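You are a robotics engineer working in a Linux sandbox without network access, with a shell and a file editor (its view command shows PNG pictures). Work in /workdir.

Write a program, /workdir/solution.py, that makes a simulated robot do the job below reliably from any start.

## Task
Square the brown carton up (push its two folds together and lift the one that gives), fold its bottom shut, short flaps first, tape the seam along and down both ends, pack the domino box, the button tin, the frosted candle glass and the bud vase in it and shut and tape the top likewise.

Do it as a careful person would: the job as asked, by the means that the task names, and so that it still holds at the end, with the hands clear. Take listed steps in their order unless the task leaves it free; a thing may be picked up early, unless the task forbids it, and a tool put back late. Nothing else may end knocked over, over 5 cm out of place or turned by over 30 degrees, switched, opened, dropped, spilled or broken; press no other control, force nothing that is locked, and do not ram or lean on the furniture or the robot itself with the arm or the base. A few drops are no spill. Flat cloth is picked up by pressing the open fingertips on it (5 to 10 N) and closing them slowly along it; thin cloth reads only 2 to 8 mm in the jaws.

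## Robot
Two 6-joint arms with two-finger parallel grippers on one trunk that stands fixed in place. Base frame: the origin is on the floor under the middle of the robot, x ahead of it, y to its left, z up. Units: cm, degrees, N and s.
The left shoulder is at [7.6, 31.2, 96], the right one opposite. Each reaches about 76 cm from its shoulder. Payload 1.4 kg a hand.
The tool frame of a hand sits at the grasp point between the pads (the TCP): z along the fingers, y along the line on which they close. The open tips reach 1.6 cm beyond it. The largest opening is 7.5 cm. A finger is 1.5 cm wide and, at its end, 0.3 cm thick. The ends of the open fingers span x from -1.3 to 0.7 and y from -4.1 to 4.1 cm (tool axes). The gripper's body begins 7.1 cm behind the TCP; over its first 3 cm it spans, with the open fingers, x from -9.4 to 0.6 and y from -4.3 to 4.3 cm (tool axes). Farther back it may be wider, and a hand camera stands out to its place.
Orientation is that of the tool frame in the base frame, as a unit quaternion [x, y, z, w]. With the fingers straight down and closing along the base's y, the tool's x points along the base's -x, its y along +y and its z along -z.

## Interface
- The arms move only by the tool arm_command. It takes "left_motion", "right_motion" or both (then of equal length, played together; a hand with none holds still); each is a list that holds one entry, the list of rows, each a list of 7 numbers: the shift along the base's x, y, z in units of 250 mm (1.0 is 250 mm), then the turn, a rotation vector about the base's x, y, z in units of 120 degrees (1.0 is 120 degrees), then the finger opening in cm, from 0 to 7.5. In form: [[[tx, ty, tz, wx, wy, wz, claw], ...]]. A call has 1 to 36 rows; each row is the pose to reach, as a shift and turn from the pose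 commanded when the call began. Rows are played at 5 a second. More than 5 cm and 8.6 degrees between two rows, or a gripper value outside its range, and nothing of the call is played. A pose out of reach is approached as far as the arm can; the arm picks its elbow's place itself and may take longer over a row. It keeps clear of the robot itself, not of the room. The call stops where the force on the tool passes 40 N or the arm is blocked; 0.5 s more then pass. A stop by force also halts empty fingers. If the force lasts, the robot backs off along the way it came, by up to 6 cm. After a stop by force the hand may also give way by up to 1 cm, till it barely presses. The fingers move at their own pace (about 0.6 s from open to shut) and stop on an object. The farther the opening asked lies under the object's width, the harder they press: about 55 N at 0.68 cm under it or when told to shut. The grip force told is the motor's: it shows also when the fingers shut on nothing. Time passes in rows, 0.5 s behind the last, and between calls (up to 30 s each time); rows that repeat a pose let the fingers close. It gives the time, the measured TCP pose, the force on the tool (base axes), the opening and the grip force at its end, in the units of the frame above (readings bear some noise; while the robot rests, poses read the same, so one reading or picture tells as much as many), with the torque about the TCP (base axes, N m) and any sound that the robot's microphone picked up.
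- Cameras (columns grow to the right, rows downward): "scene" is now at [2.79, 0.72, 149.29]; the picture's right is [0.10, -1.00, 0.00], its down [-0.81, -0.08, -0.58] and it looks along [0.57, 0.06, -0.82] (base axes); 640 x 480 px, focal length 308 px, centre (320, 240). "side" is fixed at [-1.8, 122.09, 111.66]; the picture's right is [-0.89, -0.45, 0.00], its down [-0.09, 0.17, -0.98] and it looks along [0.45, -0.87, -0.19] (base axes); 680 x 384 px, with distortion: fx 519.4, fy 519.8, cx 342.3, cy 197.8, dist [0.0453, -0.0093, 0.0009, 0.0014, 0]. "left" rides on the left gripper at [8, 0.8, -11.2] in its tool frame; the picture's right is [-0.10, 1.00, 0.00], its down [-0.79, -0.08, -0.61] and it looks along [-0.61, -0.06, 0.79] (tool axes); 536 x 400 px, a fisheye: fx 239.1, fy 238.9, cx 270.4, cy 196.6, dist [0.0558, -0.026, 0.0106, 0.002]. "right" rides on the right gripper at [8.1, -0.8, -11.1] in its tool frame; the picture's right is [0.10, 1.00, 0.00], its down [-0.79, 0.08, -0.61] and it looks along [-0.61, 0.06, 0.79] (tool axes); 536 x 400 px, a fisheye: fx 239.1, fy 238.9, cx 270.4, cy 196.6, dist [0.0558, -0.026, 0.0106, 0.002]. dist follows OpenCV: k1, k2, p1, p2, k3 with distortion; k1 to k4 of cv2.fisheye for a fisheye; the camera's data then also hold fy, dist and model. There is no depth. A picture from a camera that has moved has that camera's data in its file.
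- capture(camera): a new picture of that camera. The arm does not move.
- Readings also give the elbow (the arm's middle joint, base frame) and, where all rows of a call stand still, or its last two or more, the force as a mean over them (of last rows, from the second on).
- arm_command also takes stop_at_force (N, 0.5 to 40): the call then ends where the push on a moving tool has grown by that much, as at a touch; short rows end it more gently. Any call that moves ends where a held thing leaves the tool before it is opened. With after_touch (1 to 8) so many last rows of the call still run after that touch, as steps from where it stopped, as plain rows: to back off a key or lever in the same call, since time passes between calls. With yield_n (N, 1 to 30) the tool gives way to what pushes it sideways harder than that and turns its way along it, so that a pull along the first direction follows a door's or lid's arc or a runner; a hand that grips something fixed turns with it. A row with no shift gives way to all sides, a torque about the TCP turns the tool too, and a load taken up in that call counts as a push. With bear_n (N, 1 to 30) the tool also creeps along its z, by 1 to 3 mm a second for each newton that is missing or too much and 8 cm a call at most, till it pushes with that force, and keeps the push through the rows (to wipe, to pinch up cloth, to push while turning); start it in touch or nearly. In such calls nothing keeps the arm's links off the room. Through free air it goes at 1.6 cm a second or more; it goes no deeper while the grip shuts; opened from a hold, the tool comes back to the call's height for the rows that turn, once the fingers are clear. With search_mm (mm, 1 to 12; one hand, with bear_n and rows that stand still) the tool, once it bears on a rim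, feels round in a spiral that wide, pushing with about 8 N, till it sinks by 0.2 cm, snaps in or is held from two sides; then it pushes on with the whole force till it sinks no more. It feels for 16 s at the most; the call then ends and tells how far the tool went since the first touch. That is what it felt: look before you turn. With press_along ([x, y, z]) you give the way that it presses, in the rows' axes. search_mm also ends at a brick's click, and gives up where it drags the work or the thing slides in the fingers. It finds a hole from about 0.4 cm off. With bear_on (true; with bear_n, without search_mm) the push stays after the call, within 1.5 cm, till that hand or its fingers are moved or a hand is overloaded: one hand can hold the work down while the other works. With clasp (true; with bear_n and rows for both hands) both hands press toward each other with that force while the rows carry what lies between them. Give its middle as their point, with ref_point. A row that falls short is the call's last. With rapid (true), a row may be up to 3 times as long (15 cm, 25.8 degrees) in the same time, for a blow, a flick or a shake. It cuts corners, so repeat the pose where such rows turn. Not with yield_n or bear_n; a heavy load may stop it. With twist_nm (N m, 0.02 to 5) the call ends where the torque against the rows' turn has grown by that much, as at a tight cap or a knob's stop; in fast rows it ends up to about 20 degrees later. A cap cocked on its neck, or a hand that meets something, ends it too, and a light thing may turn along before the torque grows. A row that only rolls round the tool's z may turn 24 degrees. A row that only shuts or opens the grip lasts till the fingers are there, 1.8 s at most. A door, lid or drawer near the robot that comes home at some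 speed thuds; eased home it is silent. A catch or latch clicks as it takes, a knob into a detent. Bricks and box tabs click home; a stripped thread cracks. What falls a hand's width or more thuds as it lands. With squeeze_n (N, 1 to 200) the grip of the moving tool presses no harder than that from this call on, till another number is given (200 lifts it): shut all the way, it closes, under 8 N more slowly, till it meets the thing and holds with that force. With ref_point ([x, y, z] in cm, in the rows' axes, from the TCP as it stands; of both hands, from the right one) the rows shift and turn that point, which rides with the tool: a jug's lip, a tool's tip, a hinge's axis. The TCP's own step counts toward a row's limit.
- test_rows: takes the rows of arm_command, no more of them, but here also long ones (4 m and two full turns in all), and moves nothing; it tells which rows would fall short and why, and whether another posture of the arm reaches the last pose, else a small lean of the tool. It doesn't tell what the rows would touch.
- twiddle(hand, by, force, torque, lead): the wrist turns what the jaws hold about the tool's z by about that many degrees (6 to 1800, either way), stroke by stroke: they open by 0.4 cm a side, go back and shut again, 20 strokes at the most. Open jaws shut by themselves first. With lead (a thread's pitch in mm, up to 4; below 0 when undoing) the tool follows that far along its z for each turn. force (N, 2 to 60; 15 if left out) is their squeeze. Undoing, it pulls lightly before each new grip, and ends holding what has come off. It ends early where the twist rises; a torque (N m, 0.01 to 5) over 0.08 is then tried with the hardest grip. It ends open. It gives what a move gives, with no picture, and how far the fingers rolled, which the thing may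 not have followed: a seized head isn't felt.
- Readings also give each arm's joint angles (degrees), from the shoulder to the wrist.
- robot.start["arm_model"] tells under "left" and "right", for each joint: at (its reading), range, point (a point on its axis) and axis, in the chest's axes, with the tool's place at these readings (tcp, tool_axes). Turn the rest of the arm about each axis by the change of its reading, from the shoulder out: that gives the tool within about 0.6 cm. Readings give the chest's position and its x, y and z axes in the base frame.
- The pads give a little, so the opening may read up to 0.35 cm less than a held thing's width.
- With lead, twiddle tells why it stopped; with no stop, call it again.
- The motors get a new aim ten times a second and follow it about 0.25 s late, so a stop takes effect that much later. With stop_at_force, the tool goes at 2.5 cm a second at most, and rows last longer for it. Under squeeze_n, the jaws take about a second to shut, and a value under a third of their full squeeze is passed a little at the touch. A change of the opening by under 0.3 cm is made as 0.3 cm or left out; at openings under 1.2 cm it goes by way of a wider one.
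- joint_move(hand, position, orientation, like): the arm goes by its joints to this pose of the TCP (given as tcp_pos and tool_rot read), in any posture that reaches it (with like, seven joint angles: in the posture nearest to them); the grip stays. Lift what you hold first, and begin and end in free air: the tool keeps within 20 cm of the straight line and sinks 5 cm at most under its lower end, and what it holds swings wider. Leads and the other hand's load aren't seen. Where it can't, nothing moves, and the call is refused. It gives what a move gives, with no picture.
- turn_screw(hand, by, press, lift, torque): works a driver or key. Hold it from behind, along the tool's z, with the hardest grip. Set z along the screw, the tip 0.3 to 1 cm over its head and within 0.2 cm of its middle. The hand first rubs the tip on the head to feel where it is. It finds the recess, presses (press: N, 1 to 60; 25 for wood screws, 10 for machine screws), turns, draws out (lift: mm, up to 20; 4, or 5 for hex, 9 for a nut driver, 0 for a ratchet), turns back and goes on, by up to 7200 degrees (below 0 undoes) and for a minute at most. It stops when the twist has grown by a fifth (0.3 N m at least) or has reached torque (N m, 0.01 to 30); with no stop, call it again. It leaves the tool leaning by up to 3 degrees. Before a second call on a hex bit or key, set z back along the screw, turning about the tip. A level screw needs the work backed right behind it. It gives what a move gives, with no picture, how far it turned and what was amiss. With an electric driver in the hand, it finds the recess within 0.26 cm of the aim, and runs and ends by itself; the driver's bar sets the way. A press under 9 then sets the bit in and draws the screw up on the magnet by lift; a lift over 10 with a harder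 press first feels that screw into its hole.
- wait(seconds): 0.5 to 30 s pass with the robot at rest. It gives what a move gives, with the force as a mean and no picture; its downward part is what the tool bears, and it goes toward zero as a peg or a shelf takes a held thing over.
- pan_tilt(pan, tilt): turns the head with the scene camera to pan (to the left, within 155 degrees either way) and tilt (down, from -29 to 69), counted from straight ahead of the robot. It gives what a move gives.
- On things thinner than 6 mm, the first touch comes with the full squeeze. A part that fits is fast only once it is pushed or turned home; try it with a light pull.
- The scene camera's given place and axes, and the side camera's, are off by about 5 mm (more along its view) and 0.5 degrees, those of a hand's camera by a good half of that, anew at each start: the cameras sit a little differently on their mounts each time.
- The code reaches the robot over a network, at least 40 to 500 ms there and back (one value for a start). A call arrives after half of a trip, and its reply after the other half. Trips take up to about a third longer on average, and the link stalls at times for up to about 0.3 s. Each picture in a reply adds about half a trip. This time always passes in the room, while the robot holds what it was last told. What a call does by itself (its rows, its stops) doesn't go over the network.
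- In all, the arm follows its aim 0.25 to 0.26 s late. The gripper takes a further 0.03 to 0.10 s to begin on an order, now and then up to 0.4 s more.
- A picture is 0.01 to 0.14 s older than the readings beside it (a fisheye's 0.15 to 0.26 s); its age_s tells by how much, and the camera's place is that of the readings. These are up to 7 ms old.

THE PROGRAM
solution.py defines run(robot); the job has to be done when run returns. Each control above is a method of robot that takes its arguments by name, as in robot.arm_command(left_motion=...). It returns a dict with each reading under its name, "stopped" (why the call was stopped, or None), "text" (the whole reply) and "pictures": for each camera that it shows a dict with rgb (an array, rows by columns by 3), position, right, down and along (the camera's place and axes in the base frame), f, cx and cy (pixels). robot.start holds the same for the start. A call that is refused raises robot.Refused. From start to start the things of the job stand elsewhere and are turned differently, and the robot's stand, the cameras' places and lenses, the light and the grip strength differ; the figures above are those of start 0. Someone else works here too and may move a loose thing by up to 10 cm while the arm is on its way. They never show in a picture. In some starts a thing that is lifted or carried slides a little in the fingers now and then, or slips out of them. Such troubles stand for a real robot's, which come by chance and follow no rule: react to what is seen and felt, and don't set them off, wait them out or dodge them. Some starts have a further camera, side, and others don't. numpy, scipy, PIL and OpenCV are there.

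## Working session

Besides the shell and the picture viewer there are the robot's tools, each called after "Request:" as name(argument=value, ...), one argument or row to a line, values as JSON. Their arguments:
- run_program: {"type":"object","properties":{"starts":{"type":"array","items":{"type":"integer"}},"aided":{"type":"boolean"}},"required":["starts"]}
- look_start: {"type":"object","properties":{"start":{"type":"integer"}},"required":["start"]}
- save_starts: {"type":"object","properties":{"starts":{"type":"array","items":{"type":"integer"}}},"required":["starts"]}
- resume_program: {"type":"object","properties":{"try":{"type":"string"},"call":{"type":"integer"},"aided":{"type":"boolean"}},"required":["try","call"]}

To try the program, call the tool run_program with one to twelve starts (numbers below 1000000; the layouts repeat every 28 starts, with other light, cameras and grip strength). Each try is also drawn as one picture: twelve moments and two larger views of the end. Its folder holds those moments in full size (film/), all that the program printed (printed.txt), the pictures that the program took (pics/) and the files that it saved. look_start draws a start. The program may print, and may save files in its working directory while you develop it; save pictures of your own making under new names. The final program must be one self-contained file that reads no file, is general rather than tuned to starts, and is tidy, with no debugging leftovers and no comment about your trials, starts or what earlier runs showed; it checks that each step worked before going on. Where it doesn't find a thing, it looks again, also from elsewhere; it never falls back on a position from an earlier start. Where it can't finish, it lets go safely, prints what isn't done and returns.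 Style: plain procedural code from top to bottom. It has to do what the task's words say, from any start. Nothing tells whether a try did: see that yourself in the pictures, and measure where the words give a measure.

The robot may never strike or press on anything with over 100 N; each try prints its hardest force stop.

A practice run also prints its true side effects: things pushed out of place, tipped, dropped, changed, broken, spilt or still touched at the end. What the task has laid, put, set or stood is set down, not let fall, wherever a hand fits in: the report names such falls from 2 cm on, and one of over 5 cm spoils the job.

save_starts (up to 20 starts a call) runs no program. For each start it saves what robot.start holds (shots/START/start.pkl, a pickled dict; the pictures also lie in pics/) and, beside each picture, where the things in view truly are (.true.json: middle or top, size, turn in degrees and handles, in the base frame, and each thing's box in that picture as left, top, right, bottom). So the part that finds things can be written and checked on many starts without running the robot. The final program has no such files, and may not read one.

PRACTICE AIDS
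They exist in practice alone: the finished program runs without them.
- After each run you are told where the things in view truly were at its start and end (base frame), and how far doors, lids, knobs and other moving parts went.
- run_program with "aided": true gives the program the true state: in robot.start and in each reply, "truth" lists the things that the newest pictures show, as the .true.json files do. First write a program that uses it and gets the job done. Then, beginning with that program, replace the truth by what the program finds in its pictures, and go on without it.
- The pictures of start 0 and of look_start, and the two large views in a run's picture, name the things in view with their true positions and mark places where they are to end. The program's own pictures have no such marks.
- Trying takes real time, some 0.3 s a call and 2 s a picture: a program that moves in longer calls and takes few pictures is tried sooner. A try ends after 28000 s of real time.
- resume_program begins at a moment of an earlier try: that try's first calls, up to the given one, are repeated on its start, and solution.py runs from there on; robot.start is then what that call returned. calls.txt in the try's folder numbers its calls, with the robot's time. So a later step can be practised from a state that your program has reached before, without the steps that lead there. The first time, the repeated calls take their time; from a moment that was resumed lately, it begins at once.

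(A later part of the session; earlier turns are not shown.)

```bash
cd /workdir && cat src/35_hands.py src/40_carton.py
```

```text
# ---------------------------------------------------------------- taking things and setting them down

# How each thing is gripped for packing: the height, the lean, and for each hand that can do it how far beyond the
# thing's middle it grips and where in the carton (across, along) it then has room to go down.
THINGS = {
    'domino box': dict(height=2.4, lean=24, hands=dict(left=(1.8, 3.9, -4.2), right=(3.9, 3.9, 3.0))),
    'button tin': dict(height=2.4, lean=20, hands=dict(left=(2.0, -3.8, -3.7), right=(3.0, -3.8, 2.6))),
    'bud vase': dict(height=6.5, lean=48, hands=dict(right=(0.4, 2.7, 9.3))),
    'frosted candle glass': dict(height=4.6, lean=45, hands=dict(right=(0.0, -2.7, 7.8))),
}
TOPPLED = {
    'bud vase': dict(height=2.6, lean=35, hands=dict(right=(0.0, 2.7, 7.2))),
    'frosted candle glass': dict(height=2.9, lean=35, hands=dict(right=(0.0, -2.7, 7.5))),
}
# The least and the most that the fingers read, their squeeze, the weight, and how far ahead of the middle that bears.
HANDLING = {
    'domino box': (2.9, 5.6, 30, 1.8, 0), 'button tin': (2.9, 5.8, 30, 1.0, 0), 'bud vase': (1.9, 3.3, 30, 1.0, 0),
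    'frosted candle glass': (4.3, 6.0, 30, 1.0, 0), 'tape gun': (1.4, 2.8, 200, 5.5, 3),
}
CARRY = 101.0
TRIED = {}      # where each thing lay when a hand last went for it in vain
MISSED = []     # the things that the fingers have shut beside since they last held one


def grip_for(name):
    return (TOPPLED if has_toppled(name) else THINGS)[name]


def hover(hand, p, R, width):
    """A pose at carrying height over p, drawn in toward the shoulder as far as the arm's reach asks."""
    p = vec(*p[:2], max(CARRY, p[2]))
    inward = unit(vec(6, 30 * SIDE[hand], p[2]) - p)
    for _ in range(20):
        if joints_for(hand, p, R)[0][2] > 40:
            break
        p = p + inward
    return p, reachable(hand, p, R), width


def rise(hand, width):
    """Lifts the hand straight up, and on to carrying height."""
    p, R, _ = AIM[hand]
    move(**{hand: (p + 3 * Z, R, width)}, speed=8)
    move(**{hand: [(p + 9 * Z, reachable(hand, p + 9 * Z, R), width), hover(hand, p + 9 * Z, R, width)]}, speed=15)


def seen_aside(hand, name):
    """How far the hand's camera sees a thing off its place, square to the line of sight; None if it is not there."""
    pic = picture(hand)
    claim(pic, parts_of('leaflet'))
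    shows, (middle, turn) = fit_thing(pic, name, WORLD[name], reach=5)
    off = vec(*(middle - WORLD[name][0][:2]), 0)
    sight = unit(vec(*middle, TABLE + SIZE[name][2] / 2) - pic['position'])
    aside = unit(pose(hand)[1][:, 1] * vec(1, 1, 0))
    aside = aside * (off @ aside) if name == 'tape gun' else off - sight * (off @ sight)
    print('hand sees', name, shows * 10, off, turn - WORLD[name][1], aside)
    there = shows > 0.2 and np.linalg.norm(aside) < 2.8 and np.linalg.norm(off) < 5.5 and abs(turn - WORLD[name][1]) < 16
    return aside if there else None


def take(hand, name, p, R):
    """Takes hold of a thing, steering by the hand's camera, and deeper after a miss.

    The camera has to see the thing there, unless it has lain there since the last try."""
    (middle, turn), (least, most, squeeze, weight, ahead) = WORLD[name], HANDLING[name]
    before, TRIED[name] = TRIED.get(name, vec(0, 0)), middle[:2]
    over, off = vec(*p[:2], TABLE + SIZE[name][2] + 3), 0 * Z
    move(**{hand: swing(hand, hover(hand, p, R, 7.5)) + [(over + 2 * Z, R, 7.5), (over, R, 7.5)]})
    for spot in (over - 0.5 * Z, p + 0.5 * min(MISSED.count(name), 2) * R[:, 2]):
        aside = seen_aside(hand, name)
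        if aside is None and np.linalg.norm(before - middle[:2]) > 1:
            look(hand, [name])
            raise Trouble(f'the {name} is not where it was')
        off = off if aside is None else aside * vec(0.75, 0.75, 1.0)
        move(**{hand: (spot + off, R, 7.5)}, speed=6)
    grip(hand, 0, squeeze)
    print('width', name, opening(hand) * 10); tell(name)
    if not least < opening(hand) < (6 if has_toppled(name) else most):
        MISSED.append(name)
        look(hand, [name])
        raise Trouble(f'the {name} was missed')
    MISSED.clear()
    del TRIED[name]
    TAKEN[hand] = AIM[hand][:2]
    LOAD[hand] = (weight, R.T @ (vec(*middle[:2], p[2]) + ahead * rot(Z, turn) @ X - p))


def let_go(hand, width):
    """Takes the push off a thing that has been set down, and opens the fingers."""
    p, R, _ = AIM[hand]
    LOAD[hand] = EMPTY
    move(**{hand: (vec(*p[:2], max(p[2], pose(hand)[0][2] - 0.3)), R, 0)})
    grip(hand, width)


def lower(hand, p, R):
    """Lowers the thing in the hand the last bit, lets go when the table bears it, and rises."""
    move(**{hand: (p + 4 * Z, R, 0)}, speed=10, turn=30)
    move(**{hand: (vec(*p[:2], min(p[2], TAKEN[hand][0][2]) - 0.3), R, 0)}, speed=4)
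    let_go(hand, 7.5)
    rise(hand, 7.5)


def set_down(hand, p, R):
    move(**{hand: swing(hand, hover(hand, p, R, 0)) + [(p + 9 * Z, reachable(hand, p + 9 * Z, R), 0)]}, speed=15, turn=35)
    lower(hand, p, R)


def withdraw():
    """After a mishap: backs both hands off, puts back what one of them still carries, and takes them out to the sides."""
    ways = {}
    for hand in SIDE:
        LOAD[hand] = LOAD[hand] if opening(hand) > 1.2 else EMPTY
        (p, R), empty = pose(hand), LOAD[hand] is EMPTY
        width, back = min(opening(hand) + 2.2, 7.5) * empty, p + 2 * Z - 2.5 * R[:, 2]
        top = hover(hand, vec(*back[:2], 104 if empty else min(p[2] + 14, 116)), R, width)
        ways[hand] = [(p, R, AIM[hand][2])] + [(p, R, width)] * 4 + [(back, R, width), (vec(*back[:2], (back[2] + top[0][2]) / 2), R, width), top]
    move(**ways, speed=10)
    for hand in SIDE:
        if LOAD[hand] is not EMPTY:
            set_down(hand, *TAKEN[hand])
    rest('left', 'right')


# ---------------------------------------------------------------- making up the carton

def drag(middle, to, spin):
    """Presses on the flat carton with both hands and slides it over the table. A hand that trails pulls harder."""
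    def spot(hand, f):
        return middle + f * (to - middle) + rot(Z, (f - 0.5) * spin) @ Y * 10 * SIDE[hand] + Z

    def hand_at(hand, f, up=0.0, push=0 * Z):
        outward = spot(hand, f) - vec(6, 30 * SIDE[hand], TABLE + 1)
        return tips_at(hand, spot(hand, f) + up * Z, leaning(unit(outward), 8), 0, push)
    move(**{hand: swing(hand, hand_at(hand, 0, 16)) for hand in SIDE})
    move(**{hand: hand_at(hand, 0, 2.5) for hand in SIDE})
    move(**{hand: hand_at(hand, 0, 0, -6 * Z) for hand in SIDE}, speed=4)
    landed = {hand: fingertips(hand) - spot(hand, 0) for hand in SIDE}
    pull = {hand: capped(spot(hand, 1) - spot(hand, 0), 3) for hand in SIDE}
    for f in (0.25, 0.5, 0.75, 1, 1, 1):
        move(**{hand: hand_at(hand, f, 0, pull[hand] - 6.5 * Z) for hand in SIDE}, speed=7)
        for hand in SIDE:
            pull[hand] = capped(pull[hand] + vec(0.9, 0.9, 0) * (spot(hand, f) + landed[hand] - fingertips(hand)), 6)
    move(**{hand: [hand_at(hand, 1, 0, -4 * Z), hand_at(hand, 1, 2), hand_at(hand, 1, 16)] for hand in SIDE}, speed=15)


def square_up(middle, A, widths):
    """Pushes the two folds together and lifts the right one, which gives.

    The lower finger of each hand rests on the table, so the opening sets the height at which the upper one meets
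    its fold."""
    along = A[:, 1]
    R = {hand: A @ rot(X, -28 * SIDE[hand]) @ DOWN for hand in SIDE}
    width = dict(zip(SIDE, widths))

    def before(hand, up):
        return tips_at(hand, middle + SIDE[hand] * (20.5 + 0.44 * width[hand]) * along + up * Z, R[hand], width[hand])

    def pushing(hand, p, push):
        return (*loaded(hand, p, R[hand], push), width[hand])

    def arc(angle):
        return right + 15 * (along * (1 - cos(angle)) + Z * sin(angle))

    def squeeze(*steps):
        move(left=[pushing('left', left, -force * along - 5 * Z) for angle, force in steps],
             right=[pushing('right', arc(angle), force * unit(left - arc(angle))) for angle, force in steps], speed=7)
        angles()
    move(**{hand: swing(hand, before(hand, 17)) for hand in SIDE})
    move(**{hand: before(hand, 2.4) for hand in SIDE})
    move(**{hand: before(hand, -0.4) for hand in SIDE}, speed=3)
    left, right = (pose(hand)[0] for hand in SIDE)
    move(left=pushing('left', left, -along - 5 * Z),
         right=[pushing('right', right + far * along, 2.5 * along - 3 * Z) for far in (0, 4.2)], speed=4)
    left, right = (vec(*pose(hand)[0][:2], p[2]) for hand, p in zip(SIDE, (left, right)))
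    squeeze((0, 12), (3, 22), (10, 22), (16, 16), (24, 13))
    squeeze((32, 11), (44, 9), (56, 7), (70, 6), (84, 5))
    squeeze((70, 2), (55, 1), (42, 0))
    move(right=[shifted('right', 4 * Z - 3 * along), shifted('right', 9 * Z - 4 * along)],
         left=[before('left', 2), before('left', 17)], speed=12)


def pinch(hand, force):
    """Shuts the fingers on one layer of card."""
    width = grip(hand, 0, force); angles()
    if not 0.12 < width < 0.55:
        raise Trouble('a flap was missed')


def flap_grip(root, A, slope, lean=54):
    """The right hand's pose on the flap that points to the robot from root and rises by slope."""
    d = A @ rot(Y, slope) @ X
    return root - 5.0 * d, frame(d * cos(lean) + A[:, 1] * sin(lean), d)


def stand_up(root, A, end):
    """Pinches the upper bottom flap of the lying carton and stands it bottom up. The hand keeps its hold.

    The wrist cannot come level with the flap, so the hand rises while it shuts and the carton tilts into its grip."""
    B, R = A @ rot(Y, 42), flap_grip(root, A, 42)[1]

    def under(ahead, up, width):
        return root + A @ vec(ahead - 7.5, 0, up) + B @ vec(2.8, 0, width / 2), R, width
    move(right=swing('right', under(-6, 9, 7.5)))
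    move(right=[under(-5.5, 0.7, 7.5), under(0.3, 0.3, 7.5), under(0.3, 0.5, 4.4)], speed=7); angles()
    move(right=[under(1.5, 3.5, 3.2), under(2.7, 6.5, 2.2), under(4, 9.5, 0), under(5, 12.5, 0)], speed=8, squeeze_n=200); angles()
    pinch('right', 200)
    move(right=[(*flap_grip(vec(*root[:2], TABLE + 22), A, 65), 0), (*flap_grip(end + vec(-5, 0, 5), np.eye(3), 90), 0),
                (*flap_grip(end + vec(-1, 0, 3), np.eye(3), 95), 0)], speed=8, turn=30); angles()
    move(right=[(*flap_grip(end + by, np.eye(3), slope), 0) for by, slope in ((vec(-1, 0, 1), 97), (-0.3 * Z, 95))], speed=4); angles()


# ---------------------------------------------------------------- folding flaps

def hinge(mid, A, side):
    """The middle of an upper flap's crease, and the way out from it."""
    return mid + A @ (side * vec(7.67, 11.17, 0)) + Z * (5.1 if side[0] else 4.7), A @ side


def astride(hand, root, out, toward, lean, width, up=5.0, roll=0.0, push=(0, 0, 0)):
    """The pose with a finger on either side of a standing flap, rolled inward about its crease."""
    Q = rot(np.cross(out, Z), roll)
    return tips_at(hand, root + up * Q[:, 2], Q @ leaning(toward, lean), width, push)


def facing(hand, root, out, inward, up, lean, sideways=0.0, down=0.0, width=4.0):
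    """The pose of a hand that comes from outside a wall, with its fingertips so far inward and up from the crease."""
    return tips_at(hand, root - inward * out + up * Z, leaning(-out, lean), width, -sideways * out - down * Z)


def on_flap(hand, root, out, angle, lean, force, width=4.0):
    """The pose with the fingertips on a flap that is folded in by angle, pushing square to it."""
    c, s, slope = cos(angle), sin(angle), max(angle, 24)
    return facing(hand, root, out, 5.7 * s - 0.5 * c, 5.7 * c + 0.5 * s, lean, force * cos(slope), force * sin(slope), width)


def push_flap(hand, root, out, angle, goal, leans, backing):
    """Pushes a flap on from an angle to the goal: harder where it holds back, farther out where the fingertips slip.

    The hand's lean goes from the first of the leans to the second; backing gives the other hand's pose for a force
    and its slope. Gives the force that was needed at the end."""
    force, slip = 3.0, 0.0
    for _ in range(24):
        ahead = angle + 12
        aim = root + slip * (Z * cos(angle) - out * sin(angle))
        move(**{hand: on_flap(hand, aim, out, ahead, np.interp(ahead, (42, 80), leans), force),
                OTHER[hand]: backing(force, max(ahead, 24))}, speed=6); angles()
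        tip = fingertips(hand) - root
        angle, lever = bearing((tip[2], -tip @ out)) + 5, np.hypot(tip[2], tip @ out)
        force, slip = max(2.0, force + 0.13 * (ahead - angle)), np.clip(slip + 0.5 * (5.4 - lever), 0, 2)
        print('    push', angle, force, lever, slip)
        if force > 15 or lever < 2.5:
            break
        if angle > goal:
            return force
    raise Trouble('a flap is stuck')


def take_far_flap(root, A, end):
    """Pinches the far flap of the carton that stands bottom up, and slides it into place. The hand keeps its hold."""
    p, R = flap_grip(root, A, 90)
    ajar = p + 1.5 * A[:, 0]
    move(right=swing('right', (ajar + 8 * Z, R, 7.5)))
    move(right=[(ajar, R, 7.5), (p, R, 3)], speed=7)
    pinch('right', 200)
    move(right=(*flap_grip(end, np.eye(3), 95), 0), speed=6, turn=25)


def bend_walls(mid, shear):
    """With the right hand still on the far flap: takes the near one, and bends the walls over so that they stay open.

    The left hand goes in at the flap's middle, where the tube is wide, and opens it as it slides toward the corner."""
    def holds(shear, force=0.0, width=0.0, along=6.0, lean=42, up=4.5):
        across, push = 7.67 * rot(Z, shear) @ X, force * rot(Z, shear) @ Y
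        return dict(left=astride('left', mid - across + vec(0, along, 5.1), -X, -Y, lean, width, up, push=-push),
                    right=(*loaded('right', *flap_grip(mid + across + 4.9 * Z, np.eye(3), 96), push), 0))

    def go(*steps, **how):
        move(**{hand: [holds(*step)[hand] for step in steps] for hand in SIDE}, **how); angles()
    move(left=swing('left', holds(shear, 0, 7.5, -0.5, 25, 11)['left']))
    go((shear, 0, 7.5, -0.5, 25), speed=8)
    go((max(shear, -48), 0, 2.6, 0, 25), (-32, 0, 1.6, 4, 36), (-28, 0, 1.6), speed=6)
    pinch('left', 200)
    go((-25, 2), (-10, 3), (10, 4), (28, 5), (45, 5), speed=5)
    go((30, 2), (15, 0), (0, 0), speed=5)
    grip('left', 5)
    move(left=holds(0, 0, 5, up=12)['left'], speed=10); angles()


def fold_first(mid, angle):
    """With the right hand still on the far flap: sets the walls square, and folds the left flap, which keeps them so.

    A flap that still stands is first rolled in between the long ones in a pinch. Then it is pushed near the held
    corner. If it jams, the right hand rocks the tube to and fro through its square shape."""
    sway = itertools.cycle((-1, 1))

    def anchor(slope, push=0.0):
        return (*loaded('right', *flap_grip(mid + vec(7.67, 0, 4.9), np.eye(3), slope), push * vec(-0.4, 0.5, 0)), 0)
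    root, out = hinge(mid, np.eye(3), Y)
    if angle < 16:
        flap = ('left', root + 2.8 * X, out, X, 50)
        ajar = ('left', root + 2.8 * X + (1 - 3.75 * sin(angle)) * out, out, X, 50, 7.5)
        move(left=swing('left', astride(*ajar, up=12)), right=anchor(99))
        move(left=astride(*ajar), speed=10)
        move(left=[astride(*flap, 4), astride(*flap, 2)], speed=4)
        pinch('left', 40)
        for roll in (16, 26, 35, 43):
            move(left=astride(*flap, 0, roll=roll), speed=6, turn=25); angles()
            if np.linalg.norm(rotvec(pose('left')[1] @ AIM['left'][1].T)) > 4.5:
                break
        move(left=[astride(*flap, width, up, 0.45 * roll) for width, up in ((0, 5), (4, 5), (4, 12))], speed=8); angles()
    corner = root + 2.8 * X
    move(left=swing('left', facing('left', corner, out, -1, 11, 42)) + [facing('left', corner, out, -1, 5.8, 42)], right=anchor(97))
    push_flap('left', corner, out, 8, 72, (43, 43), lambda force, _: anchor(97, force * next(sway) if force > 4.5 else 0))
    move(left=[on_flap('left', corner, out, 35, 42, 0), facing('left', corner, out, 1, 10, 40)], right=anchor(97), speed=10); angles()
    crease_down(mid - 2 * X, np.eye(3), left=135)
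    grip('right', 4)
    move(right=shifted('right', vec(0, -5, 6)), speed=12)


def fold(hand, mid, A, side, lean=42):
    """Pushes a flap over with one hand while the other, at this lean, backs the opposite wall.

    Till the crease has given, the hand is kept upright, so that its sloping side bears on the flap's rim."""
    other, (root, out), wall = OTHER[hand], hinge(mid, A, side), hinge(mid, A, -side)

    def backing(force, slope=0.0):
        return facing(other, *wall, -0.5, -1.2, lean, force * cos(slope), width=6)
    above, beside = facing(other, *wall, -4.5, 11, lean, width=6), facing(other, *wall, -3, -1.2, lean, width=6)
    move(**{hand: swing(hand, facing(hand, root, out, -6, 11, 25)), other: swing(other, above)})
    move(**{hand: facing(hand, root, out, -5.5, 5.6, 16), other: beside})
    move(**{hand: on_flap(hand, root, out, -20, 11, 0), other: backing(0.5)}, speed=6)
    force = push_flap(hand, root, out, -20, 68, (10, 37), backing)
    move(**{hand: on_flap(hand, root - 0.4 * out, out, 92, 38, max(8, force + 2.5)), other: backing(0.5)}, speed=6); angles()
    move(**{hand: [on_flap(hand, root, out, 50, 45, 0), facing(hand, root, out, -2, 11, 45)], other: [beside, above]}, speed=12)
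    angles()


def crease_down(mid, A, **depths):
    """Each of the named hands bends the half folded short flap on its side so far down; bent far, it stays level."""
    flaps = {hand: (hand, *hinge(mid, A, SIDE[hand] * Y)) for hand in depths}
    down = ((35, 42, 0), (60, 40, 1), (80, 38, 3), (97, 36, 4), (115, 32, 4), (135, 26, 4))
    move(**{hand: swing(hand, facing(*flaps[hand], 1, 10, 40)) for hand in depths})
    move(**{hand: [on_flap(*flaps[hand], *step) for step in down if step[0] <= depths[hand]] for hand in depths}, speed=6); angles()
    for hand in depths:
        if depths[hand] > 135:
            move(**{hand: [on_flap(*flaps[hand], *step) for step in ((152, 15, 4), (depths[hand], 9, 4))]}, speed=6); angles()
            move(**{hand: [on_flap(*flaps[hand], *step) for step in ((152, 15, 1), (130, 27, 1))]}, speed=10)
    move(**{hand: [on_flap(*flaps[hand], *step, 0) for step in ((min(depths[hand] * 0.8, 110), 32), (75, 36), (40, 40))]
            + [facing(*flaps[hand], -4, 12, 40)] for hand in depths}, speed=12); angles()


def turn_carton(mid, A, to, B):
    """Pinches the near long flap with the left hand, and slides and turns the carton over the table."""
    def on_way(f, width, up=5.0):
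        Q = turned(f * rotvec(B @ A.T)) @ A
        root, out = hinge(mid + f * (to - mid), Q, -X)
        return astride('left', root + 4 * Q[:, 1], out, -Q[:, 1], 42, width, up)
    move(left=swing('left', on_way(0, 7, 11)))
    move(left=on_way(0, 7, 4), speed=8)
    pinch('left', 40)
    move(left=[on_way(f, 0, 4.2) for f in (0.25, 0.5, 0.75, 1)], speed=8, turn=25); angles()
    grip('left', 5); angles()
    move(left=on_way(1, 5, 12), speed=10)


def spread_long(mid, A):
    """Bends both long flaps outward, because one that leans in bars the short flaps."""
    flaps = {}
    for hand, s in SIDE.items():
        root, out = hinge(mid, A, -s * X)
        flaps[hand] = (hand, root + 4.5 * s * A[:, 1], out, -s * A[:, 1], 42)

    def go(*steps, **how):
        move(**{hand: [astride(*flaps[hand], *step) for step in steps] for hand in SIDE}, **how); angles()
    move(**{hand: swing(hand, astride(*flaps[hand], 7, 11)) for hand in SIDE})
    go((7, 4), speed=8)
    for hand in SIDE:
        pinch(hand, 200)
    go((0, 4, -12), (0, 4, -24), (0, 4, -24), speed=6, turn=25)
    go((0, 4, -6), (5, 4, -6), (5, 4, -6), (5, 12, 0), speed=8)


def catch_short(mid, A, angle):
    """Keeps both short flaps down under the left hand's sloping edge, and rolls the far flap in over them from an angle."""
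    root, out = hinge(mid, A, X)
    flap = ('right', root - 7.5 * A[:, 1], out, A[:, 1], 62)
    R, edge = frame(-rot(Z, min(-18, bearing(A[:, 0]) - 6)) @ Y * sin(42) - Z * cos(42), Z), vec(-5.1, 0, -2.2)

    def bridge(along, up, down=0.0):
        return (*loaded('left', mid + A @ vec(-3.5, along, 4.7 + up) - R @ edge, R, -down * Z, edge), 0)

    def roll(to):
        move(right=astride(*flap, 0, 4.5, to, push=-3 * Z - 2 * out), speed=6, turn=25); angles()
        if np.linalg.norm(rotvec(pose('right')[1] @ AIM['right'][1].T)) > 20:
            raise Trouble('the far flap is stuck')
    move(left=swing('left', bridge(1, 12)), right=swing('right', astride(*flap, 7, 11, angle)))
    move(left=[bridge(1, 4.8), bridge(0, 2, 3), bridge(0, -0.7, 5)], right=astride(*flap, 7, 4.5, angle), speed=6); angles()
    pinch('right', 200)
    roll(24)
    roll(42)
    move(left=[bridge(0, 3), bridge(3, 13)], speed=8); angles()
    roll(55)
    roll(66)
    move(right=[astride(*flap, 0, 4.5, 36), astride(*flap, 3, 4.5, 34), astride(*flap, 3, 12, 25)], speed=8); angles()
```

```bash
cd /workdir && cat src/42_turn.py src/45_tape.py src/50_things.py
```

```text
# ---------------------------------------------------------------- turning the carton over

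def on_corner(hand, at, Q, pitch, gap, push):
    """The pose with the outer pad on a long wall, so far from the point at; the other finger is before the end wall."""
    s = SIDE[hand]
    B = Q @ rot(Y, pitch) @ rot(Z, -42 * s)
    R = frame(B[:, 0], -B[:, 2])
    tip = at + s * gap * Q[:, 1]
    p = tip - 1.6 * B[:, 0] - 3.0 * s * B[:, 1]
    return (*loaded(hand, p, R, push * (0.1 * Z - s * Q[:, 1]), R.T @ (tip - p)), 6.0)


def steer(mid, A, to, B):
    """Takes the long walls of the folded carton between the hands' outer pads, and slides and turns it over the table."""
    def at(hand, f, up, gap, push):
        Q = turned(f * rotvec(B @ A.T)) @ A @ rot(Z, -90)
        return on_corner(hand, mid + f * (to - mid) + up * Z, Q, 70, gap, push)

    def go(*steps, **how):
        move(**{hand: [at(hand, *step) for step in steps] for hand in SIDE}, **how); body()
    move(**{hand: swing(hand, at(hand, 0, 15, 11, 0)) + [at(hand, 0, 7, 10.5, 0)] for hand in SIDE})
    go((0, 3.2, 10, 0), (0, 3.2, 7.9, 0), (0, 3.2, 7.9, 4), speed=5)
    go(*[(f, 3.2, 7.9, 4) for f in (0.25, 0.5, 0.75, 1, 1)], speed=6, turn=20)
    go((1, 3.2, 7.9, 0), (1, 3.6, 10, 0), (1, 15, 11, 0), speed=10)


def tip_over(mid, A, to):
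    """Lifts the near end of the bottom-up carton between both hands, and stands the carton on its far end."""
    Q = A @ rot(Z, -90)
    ahead = Q[:, 0]

    def go(*steps, **how):
        move(**{hand: [on_corner(hand, at, Q, *step) for at, *step in steps] for hand in SIDE}, **how)
    start, end = mid - 7.3 * ahead + 0.5 * Z, vec(*to[:2], TABLE + 18.7)
    move(**{hand: swing(hand, on_corner(hand, start - 3 * ahead + 12 * Z, Q, 45, 11, 0)) for hand in SIDE})
    go((start - 2.5 * ahead + 4 * Z, 25, 10, 0), speed=10)
    go((start - 2.3 * ahead + 0.5 * Z, 16, 9.7, 0), speed=6)
    go(*[(start + 0.5 * ahead, 14, gap, push) for gap, push in ((9, 0), (7.9, 0), (7.9, 4))], speed=4); body()
    for f, up in ((0.1, 4), (0.3, 7), (0.5, 8), (0.75, 6), (1, 2.5)):
        go((start + f * (end - start) + up * Z, 14 + 76 * f, 7.9, 4.5), speed=8, turn=25); body()
    go((end - 0.5 * Z, 90, 7.9, 4), speed=4); body()
    go((end, 90, 7.9, 0), (end + Z, 90, 10, 0), (end + 9 * Z, 70, 14, 0), speed=6); body()


def set_upright(root, A, to):
    """Pinches the upper short flap of the carton that stands on its end, and sets the carton on its bottom."""
    p, R = flap_grip(root, A, 8, 35)
    back = p - 7 * R[:, 2]
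    move(right=swing('right', (back + 6 * Z, R, 7.5)))
    move(right=[(back + 0.5 * Z, R, 7.5), (p + 0.5 * Z, R, 7.5)], speed=8); body()
    pinch('right', 30); body()
    B, half = rot(Z, -90), rot(Z, (bearing(A[:, 0]) - 90) / 2)
    end = vec(*to[:2], TABLE + 10.05) + 11.17 * B[:, 0]
    steps = ((root + 5 * Z, A, 20), ((root + end) / 2 + 10 * Z, half, 60), (end + 6 * Z, B, 95))
    for step in steps:
        move(right=(*flap_grip(*step, 35), 0), speed=8, turn=30); body()
    move(right=(*flap_grip(end - 0.4 * Z, B, 92, 35), 0), speed=4); body()
    grip('right', 4)
    move(right=shifted('right', 8 * Z), speed=10); body()


# ---------------------------------------------------------------- the tape gun

# Points in the gun's own axes: toward its nose, toward its roll, and up as it lies on the table.
HANDLE = vec(-5.3, -1.72, -0.7)
ROLLER = vec(14.1, -5.1, 0)
# The two holds on the gun: the point that is gripped, and the tool's axes.
CARRYING = (vec(-8.5, -1.72, -0.7), DOWN)
WORKING = (HANDLE, rot(Y, -10) @ DOWN @ rot(Z, 180))
ASIDE = -0.3 * X        # how far across the seam the left hand has to aim, as far as that has been felt


def gun_grasp(place, point, axes):
    B = rot(Z, place[1])
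    return vec(*place[0][:2], TABLE + 2.6) + B @ point, B @ axes


def gun_at(mid, A, spot, tilt, ahead=0.0, down=0.0, roller=ROLLER):
    """The pose with the roller at a spot (across, along, up) of the carton, pushing along the seam and down.

    Where the arm would be nearly stretched, the gun is tilted less."""
    for slope in tilt - np.arange(11):
        nose, roll = A @ vec(0, -cos(slope), -sin(slope)), A @ vec(0, -sin(slope), cos(slope))
        B = np.column_stack([nose, roll, np.cross(nose, roll)])
        p, R = mid + A @ spot + B @ (HANDLE - roller), B @ WORKING[1]
        if joints_for('right', p, R)[0][2] > 48:
            break
    return (*loaded('right', p, R, ahead * A[:, 1] - down * Z, WORKING[1].T @ (roller - HANDLE)), 0)


def on_gun(points):
    """Where the arm's readings put these points of the gun in the hand."""
    p, R = pose('right')
    return p + (points - HANDLE) @ WORKING[1] @ R.T


def roller_astray(pic, A):
    """How far from where the arm's readings put it a picture shows the band of yellow tape under the roller."""
    band = on_gun(ROLLER + rounded((0.3, -2.4), (0.3, 2.4), middle=(0.85, -0.7)))
    view = zoomed(pic, band, 5, 220)
    yellow = np.clip(-6 * view['tints'][..., 1] - 2, -1, 1)

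    def worth(off):
        inside = paint(view, [band + A @ vec(*off, 0)]) > 0
        return yellow[inside].sum() / max(inside.sum(), 1) - spill(yellow, inside) - 0.003 * np.linalg.norm(off) ** 3
    starts = itertools.product((-2, 0, 2), range(-3, 4))
    off, shows = max((climb(worth, start, vec(0.8, 0.8)) for start in starts), key=lambda found: found[1])
    print('roller', off, shows * 10)
    return vec(*off, 0) * (shows > 0.1)


def tape_missing(mid, A):
    """How many cm of the seam and of the near end show no tape."""
    pic = picture('scene')
    line = [(0, along, 5.6) for along in np.arange(-10.5, 10.6, 0.5)] + [(0, 11.4, up) for up in np.arange(2, 4.6, 0.5)]
    spots = mid + (np.array(line)[:, None] + np.arange(-1.0, 1.1, 0.5)[:, None] * X) @ A.T
    tape = sample(likeness(pic['tints'], 'orange'), project(pic, spots))
    print('tape', ''.join('%d' % np.clip(5 * (v + 1), 0, 9) for v in tape.mean(1)))
    return 0.5 * (tape.mean(1) < 0.3).sum()


def tape(mid, A, strokes):
    """Holds the flaps shut and runs the gun up the far end, along the seam and down the near end.

    The stroke is added to strokes once the far end is taped. Before each edge the push is taken off, or the soft
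    arm would fling the roller over it."""
    roller = ROLLER.copy()  # where the roller truly is in the gun's axes, as far as that has been seen and felt
    trim = np.zeros(3)      # how much farther the arm has to be sent to get it to a spot
    sounds = []

    def go(along, up, tilt, ahead=0.0, down=0.0, free=(0, 0)):
        spot, droop = vec(0, along, up), 3 * (roller - ROLLER)[1]
        sounds.append(move(right=gun_at(mid, A, spot + trim, tilt + droop, ahead, down, roller), speed=5, turn=20))
        at = A.T @ (on_gun(roller) - mid)
        trim[:] = np.clip(trim + np.clip(spot - at, -2, 2) * vec(0.4, *free), -2.5, 2.5)
        roll_log((along, up, tilt, ahead, down), at, trim, sounds[-1] + ' ' + str(roller - ROLLER))
        if abs(at[0]) > 3 or (down > 3 and (at[2] < 4 or at[1] < along - 2.5)):
            raise Trouble('the roller has left the seam')
        return at

    def truly_off(by):
        roller[:] += WORKING[1] @ pose('right')[1].T @ A @ by

    def astride_seam(along, up, down, width, lean, ahead=0.0):
        return tips_at('left', mid + A @ (ASIDE + vec(0, along, up)), leaning(-A @ rot(Z, -24) @ Y, lean), width, ahead * A[:, 1] - down * Z)

    def beside_seam(across, up, down, lean, ahead=0.0):
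        return tips_at('left', mid + A @ vec(across, -2, up), leaning(-A[:, 0], lean), 6, ahead * A[:, 1] - down * Z)

    # Shut the flaps, and see where the carton and the roller have got to.
    move(left=swing('left', astride_seam(5.5, 16, 0, 7.5, 34)))
    move(left=[astride_seam(5.5, *step) for step in ((9.5, 0, 7.5, 34), (7.5, 10, 7.5, 34), (6, 16, 6, 34), (6, 18, 5.5, 34, -1.5))], speed=6); angles()
    across, _, up = A.T @ (fingertips('left') - mid) - ASIDE
    print('press', across, up, ASIDE[0])
    move(right=swing('right', gun_at(mid, A, vec(-14, -12, 12), 72)), speed=12, turn=30)
    move(right=gun_at(mid, A, vec(-8.5, -12, 9), 77), speed=5)
    call('wait', seconds=1)
    pic = picture('scene')
    _, shows, numbers = fit_carton(pic, vec(*carton_numbers()[:4], 90, 90, 90, 90))
    print('held', shows * 10, numbers, numbers[:3] - carton_numbers()[:3])
    if shows < 0.2 or (not strokes and (abs(across) > 2.2 or up < 3.8 or numbers[4:6].min() < 62)):
        ASIDE[0] = np.clip(ASIDE[0] - np.clip(across, -1, 1), -2.3, 1.7)
        raise Trouble('the flaps do not lie shut')
    expect(mid=numbers[:2], turn=numbers[2], flaps=[90, 90, 90, 90])
    mid, A = vec(*numbers[:2], mid[2]), rot(Z, numbers[2]); mark('aim')
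    truly_off(roller_astray(pic, A) - (0.25, -0.5, 1.0)[len(strokes) % 3] * X)

    # The far end. Fresh tape is heard to rip off the roll; if it is not, the roller is too far to one side.
    go(-15, 8, 78)
    for dodge in (0, 1.1, -2.2):
        truly_off(dodge * X)
        go(-14.5, 0.4, 84)
        go(-14.5, -0.8, 84, free=(0, 0.6))
        sounds.clear()
        at, up = go(-12.6, -0.8, 84, 7), -0.8
        while at[2] < 3.5 and up < 8:
            up += 1.2 if at[2] < 1.5 else 0.7
            at = go(-12.6, up, 84, 7)
        if 'rip' in ''.join(sounds):
            break
        go(-13.5, up, 84)
    else:
        raise Trouble('the tape does not stick to the far end')
    strokes.append(mid)
    up = min(up, at[2] + 0.5)
    at = go(-12.6, up, 83, 1.5)
    truly_off(np.clip(-12.3 - at[1], -1.5, 1) * (at[1] < -10.6) * Y)
    while at[2] < 5.8 and up < 12:
        up += 0.8
        at = go(-12.6, up, 83, 1.5)

    # The seam. Halfway, the left hand makes way for the gun.
    for _ in range(6):
        if go(-9.6, 6.9, 80, 0, 0.5, (0.5, 0))[1] > -10.3:
            break
    for along, tilt, down in ((-10.2, 77, 4), (-10.0, 75, 8), (-7.5, 73, 9)):
        go(along, 6.7, tilt, 0, down, (0.6, 0))
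    move(left=astride_seam(6, 6, 14, 5.5, 47), speed=6, turn=20)
    at = go(-3, 6.7, 72, 0, 9, (0.6, 0))
    truly_off(vec(-0.15, 0, 6.5 - at[2])); mark('half')
    move(left=[astride_seam(7, 6, 0, 5.5, 47), astride_seam(8, 8.5, 0, 5.5, 47)], speed=8); angles()
    move(left=[shifted('left', 12 * A[:, 0], 6), beside_seam(13, 10, 0, 47)])
    move(left=[beside_seam(*step, 47) for step in ((6, 8, 0), (5.7, 6, 0), (5.7, 6, 17))], speed=6); angles()
    for along, tilt, down in ((3, 55, 9), (7, 46, 9), (10.2, 41, 8)):
        truly_off((6.5 - go(along, 6.7, tilt, 0, down, (0.6, 0))[2]) * Z)

    # The near end, with the left hand back by the seam, and a tilt that brings the blade to the tape.
    move(left=[beside_seam(*step) for step in ((5.7, 6, 0, 47), (5.7, 8, 0, 47), (2, 8, 0, 34), (2, 6, 0, 34), (2, 6, 20, 34),
                                               (2, 6, 20, 34, 2.5))], speed=8); angles()
    go(11.0, 6.7, 40, 0, 3)
    truly_off(0.55 * X)
    for along, up in ((14.2, 6.9), (14.2, 3.8), (13.4, 3.4)):
        go(along, up, 38, free=(0.6, 0.6 * (up < 5)))
    for up, push in ((3.3, 3), (3.3, 7), (1.5, 7), (0.2, 7), (0.2, 7), (0.2, 7)):
        if go(12.6, up, 38 if up > 3 else 41, -push, 0, (0, 0.6))[2] < 0.7:
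            break
    for tilt, push in ((46, 6), (51, 4.5), (55, 3)):
        if 'snap' not in ''.join(sounds).split('rip')[-1]:
            go(12.6, 0.3, tilt, -push)
    move(right=gun_at(mid, A, vec(0, 16, 2), 50, roller=roller), speed=5)
    move(right=[gun_at(mid, A, vec(0, 17, 13), 55), gun_at(mid, A, vec(-15, 9, 14), 48)], speed=12)
    move(left=[beside_seam(*step) for step in ((2, 6, 20, 34), (2, 6, 0, 34), (9, 15, 0, 47))], speed=8); angles()


# ---------------------------------------------------------------- the things to pack

def footprint(name):
    """Balls that cover a thing's foot."""
    (middle, axes, half) = block_of(name)
    return np.array([(*(middle + f * (half[0] - half[1] + 0.6) * axes[:, 0])[:2], TABLE, half[1]) for f in (-1, 0, 1)])


def grasp_pose(name, place, hold):
    """The hand's pose for a hold (way round, lean, way beyond the middle, skew, slant) of a thing at a place."""
    (middle, turn), (way, lean, beyond, skew, slant) = place, hold
    along = rot(Z, turn + way) @ X
    p = vec(*middle[:2], TABLE + grip_for(name)['height'] + abs(slant) / 35) + beyond * along
    return p, rot(along, slant) @ leaning(rot(Z, skew) @ along, lean)


def around(name, later=False):
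    """The blocks that stand around a thing: now, or later when its turn to be packed has come."""
    gone = ['carton', 'tape gun'] + list(THINGS)[:list(THINGS).index(name)] if later else []
    come = [(vec(*PLACES['packing'], TABLE), np.eye(3), vec(9, 12.5, 18)), block_of('tape gun', PLACES['gun ready'])] if later else []
    return [block for other in WORLD if other not in gone + [name] for block in blocks_of(other)] + come + [side_wall()]


def ease(hand, p, R, blocks, width=7.5):
    """How much room, in cm, a pose leaves to the joints' ends and to everything around."""
    joints = min(room(hand, p, R), room(hand, p + 5 * Z, R) + 4) / 4
    if joints < 0.5:
        return joints - 5
    fist = hand_balls(hand, p, R, width)
    balls = np.vstack([fist, arm_balls(hand, p, R)])
    gaps = [gap_to_block(balls, *block) for block in blocks]
    return min(2.5, joints, *gaps, (balls[:, 2] - balls[:, 3]).min() - TABLE + 1, gap_to_trunk(fist))


def best_holds(hand, name, place, holds, blocks):
    """The holds that will do, each behind its worth and its hand, the best first."""
    rated = [(ease(hand, *grasp_pose(name, place, hold), blocks), hold) for hold in holds]
    return sorted(((gap - abs(hold[1] - 35) / 100 - abs(hold[2]) / 20 - abs(hold[3]) / 15 - abs(hold[4]) / 8, hand, hold)
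                   for gap, hold in rated if gap > 1), reverse=True)


def packing_holds(name, later=False):
    thing, found = grip_for(name), []
    for hand, (beyond, _, _) in thing['hands'].items():
        turns = itertools.product(range(-90, 91, 10), [0]) if is_round(name) else itertools.product((0, 180), (0, -12, 12))
        found += best_holds(hand, name, WORLD[name], [(way, thing['lean'], beyond, skew, 0) for way, skew in turns], around(name, later))
    return sorted(found, reverse=True)


def any_holds(hand, name, place, blocks):
    end = SIZE[name][0] / 2 - 2
    if is_round(name):
        holds = itertools.product(range(-90, 91, 15), (20, 35, 45, 52, 60), [0], [0], [0])
    else:
        holds = itertools.product((0, 180), (0, 15, 30, 42, 52), (0, -end, end), (0, -12, 12, -22, 22), (0, -14, 14))
    return best_holds(hand, name, place, holds, blocks)


def free_spots(name, zones):
    """Spots on the table that are clear of the zones and of all else, with their distance from the nearest."""
    blocks = zones + around(name) + [block_of('tape gun')]
    spots = []
    for x, y in itertools.product(np.arange(27, 70, 2.0), np.arange(-56, 57, 2.0)):
        ball = vec(x, y, TABLE + 0.5, SIZE[name][0] / 2)[None]
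        gap = min(*(gap_to_block(ball, *block) for block in blocks), inside_table(ball[0]) - ball[0, 3] - 0.5)
        if gap > 1.4 and min(np.hypot(x - 6, y - 30), np.hypot(x - 6, y + 30)) < 63:
            spots.append((min(gap, 6) - 4 * (gap < 2), vec(x, y)))
    return spots


def plan_shift(name, zones, handy_only):
    """A hand, a hold and a new place for a thing; if may be, one where it can be taken for packing."""
    thing, plans = grip_for(name), []
    spots, now, later = free_spots(name, zones), around(name), around(name, True)
    for hand in SIDE:
        holds, packer = any_holds(hand, name, WORLD[name], now), hand if hand in thing['hands'] else OTHER[hand]
        for (worth, _, hold), (gap, spot) in itertools.product(holds[:1] + holds[1:9:3], spots):
            outward = bearing(spot - vec(6, 30 * SIDE[packer]))
            for swivel in (0, -25, 25):
                place = (spot, outward + swivel - hold[0])
                there = ease(hand, *grasp_pose(name, place, (*hold[:3], 0, 0)), now)
                if there > 1.2:
                    handy = ease(packer, *grasp_pose(name, place, (hold[0], thing['lean'], thing['hands'][packer][0], 0, 0)), later)
                    far = np.linalg.norm(spot - WORLD[name][0][:2])
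                    use = min(handy, 2) if handy > 1.5 else -np.linalg.norm(spot - vec(6, 30 * SIDE[packer])) / 3
                    if handy > 1.5 or not handy_only:
                        plans.append((worth + there + use + gap / 3 - far / 40 - abs(swivel) / 100, hand, hold, place))
    return max(plans, key=lambda plan: plan[0])[1:] if plans else None


def shift(name, zones, handy_only=False):
    """Puts a thing where it is out of the zones and handy. Tells whether there was a way to take hold of it."""
    plan = plan_shift(name, zones, handy_only)
    print('plan', name, plan)
    if plan:
        hand, hold, place = plan
        take(hand, name, *grasp_pose(name, WORLD[name], hold))
        rise(hand, 0)
        set_down(hand, *grasp_pose(name, place, (*hold[:3], 0, 0)))
        WORLD[name] = (place[0], 0 if is_round(name) else place[1])
        rest(hand)
    return bool(plan)


def plan_draw(name):
    """A hand, its axes (with an outer pad down) and a way along which to draw a flat thing to where it can be gripped."""
    (middle, turn), blocks, plans = WORLD[name], around(name), []
    top = vec(*middle[:2], TABLE + SIZE[name][2])
    for heading in range(75, 286, 15):
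        for far in range(2, 25, 2):
            way = far * rot(Z, heading) @ X
            if min(gap_to_block(footprint(name) + vec(*way, 0), *block) for block in blocks) < 0.9:
                break
            holds = [any_holds(hand, name, (top + way, turn), blocks)[:1] for hand in SIDE] if far % 4 == 0 else []
            plans += [(worth - far / 8, way) for found in holds for worth, *_ in found]
    for _, way in sorted(plans, key=lambda plan: -plan[0]):
        poses = []
        for hand, lean, roll in itertools.product(SIDE, (35, 45, 55), (-90, 90)):
            R = leaning(unit(top - vec(6, 30 * SIDE[hand], top[2])), lean) @ rot(Z, roll)
            poses.append((min(ease(hand, top + f * way - 1.5 * R[:, 2], R, blocks, 0) for f in (0, 0.5, 1)) - lean / 200, hand, R))
        gap, hand, R = max(poses, key=lambda one: one[0])
        if gap > 1:
            return hand, R, way
    return None


def draw_nearer(name):
    """Presses on a flat thing that cannot be gripped where it lies, and slides it over the table."""
    plan = None if is_round(name) else plan_draw(name)
    print('draw', name, plan)
    if plan:
        hand, R, way = plan
        top = vec(*WORLD[name][0][:2], TABLE + SIZE[name][2])

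        def on(f, up, down=0.0):
            return tips_at(hand, top + f * way + up * Z, R, 0, down * (0.4 * unit(way) * (f > 0) - Z))
        move(**{hand: swing(hand, hover(hand, *on(0, 0))) + [on(0, 7), on(0, 2)]})
        move(**{hand: on(0, 0, 4)}, speed=3)
        move(**{hand: [on(0.1, 0, 4), on(1, 0, 4)]}, speed=5)
        move(**{hand: on(1, 1)}, speed=8)
        rise(hand, 0)
        rest(hand)
        WORLD[name] = (top + way, WORLD[name][1])
    return bool(plan)


def free_up(name, zones):
    """For a thing that no hand can grip: moves off its nearest neighbour, or else slides it to a better place."""
    middle = WORLD[name][0][:2]
    if any(any_holds(hand, name, WORLD[name], around(name)) for hand in SIDE):
        return False
    near = (vec(*middle, TABLE) - 3 * X, np.eye(3), vec(14, 14, 5))
    apart = sorted((np.linalg.norm(WORLD[other][0][:2] - middle), other) for other in THINGS if other in WORLD and other != name)
    return any(shift(other, zones + [near]) for far, other in apart if far < 13) or draw_nearer(name)


def put_in(hand, name, mid, A):
    """Sets the thing in the hand down in the carton, close to the wall; where it lands on something, closer still.

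    The hand goes in and out through the middle of the opening."""
    thing = grip_for(name)
    _, across, along = thing['hands'][hand]
    closer = 1.2 * A @ unit(vec(across, along * is_round(name), 0))
    ahead, width = -SIDE[hand] * A[:, 1], opening(hand) + 0.9
    slant = rot(A[:, 1], -np.sign(across) * 12)
    R = slant @ leaning(ahead, thing['lean'])
    p = vec(*mid[:2], TABLE + 1.15 + thing['height']) + A @ vec(across, along, 0)
    entry = vec(*mid[:2], p[2]) + (2.2 + thing['lean'] / 12) * ahead + 0.35 * across * A[:, 0]
    top = vec(*entry[:2], TABLE + 19.5 + thing['height'])
    move(**{hand: swing(hand, (top + 2 * Z, R, 0)) + [(top, R, 0)]}, speed=15)
    angles(); tell(name)
    move(**{hand: [(entry + 12 * Z, R, 0), (entry + 6 * Z, R, 0), (p + 4 * Z, R, 0)]}, speed=8)
    for _ in range(3):
        angles(); tell(name)
        move(**{hand: (p - 0.7 * Z, R, 0)}, speed=4)
        angles(); tell(name)
        if pose(hand)[0][2] < p[2] + (4 if has_toppled(name) else 1.7):
            break
        move(**{hand: [(p + 4.7 * Z, R, 0), (p + 4.7 * Z + closer, R, 0)]}, speed=6)
        p = p + closer
    else:
        move(**{hand: [(entry + 7 * Z, R, 0), (top, R, 0)]}, speed=8)
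        raise Trouble(f'the {name} does not go down to the bottom of the carton')
    del WORLD[name]
    PACKED.append(name)
    let_go(hand, width)
    move(**{hand: [(p + 3.5 * slant[:, 2], R, width), (entry + 7 * Z, R, width), (top, R, width)]}, speed=8)
    angles(); tell(name)
```

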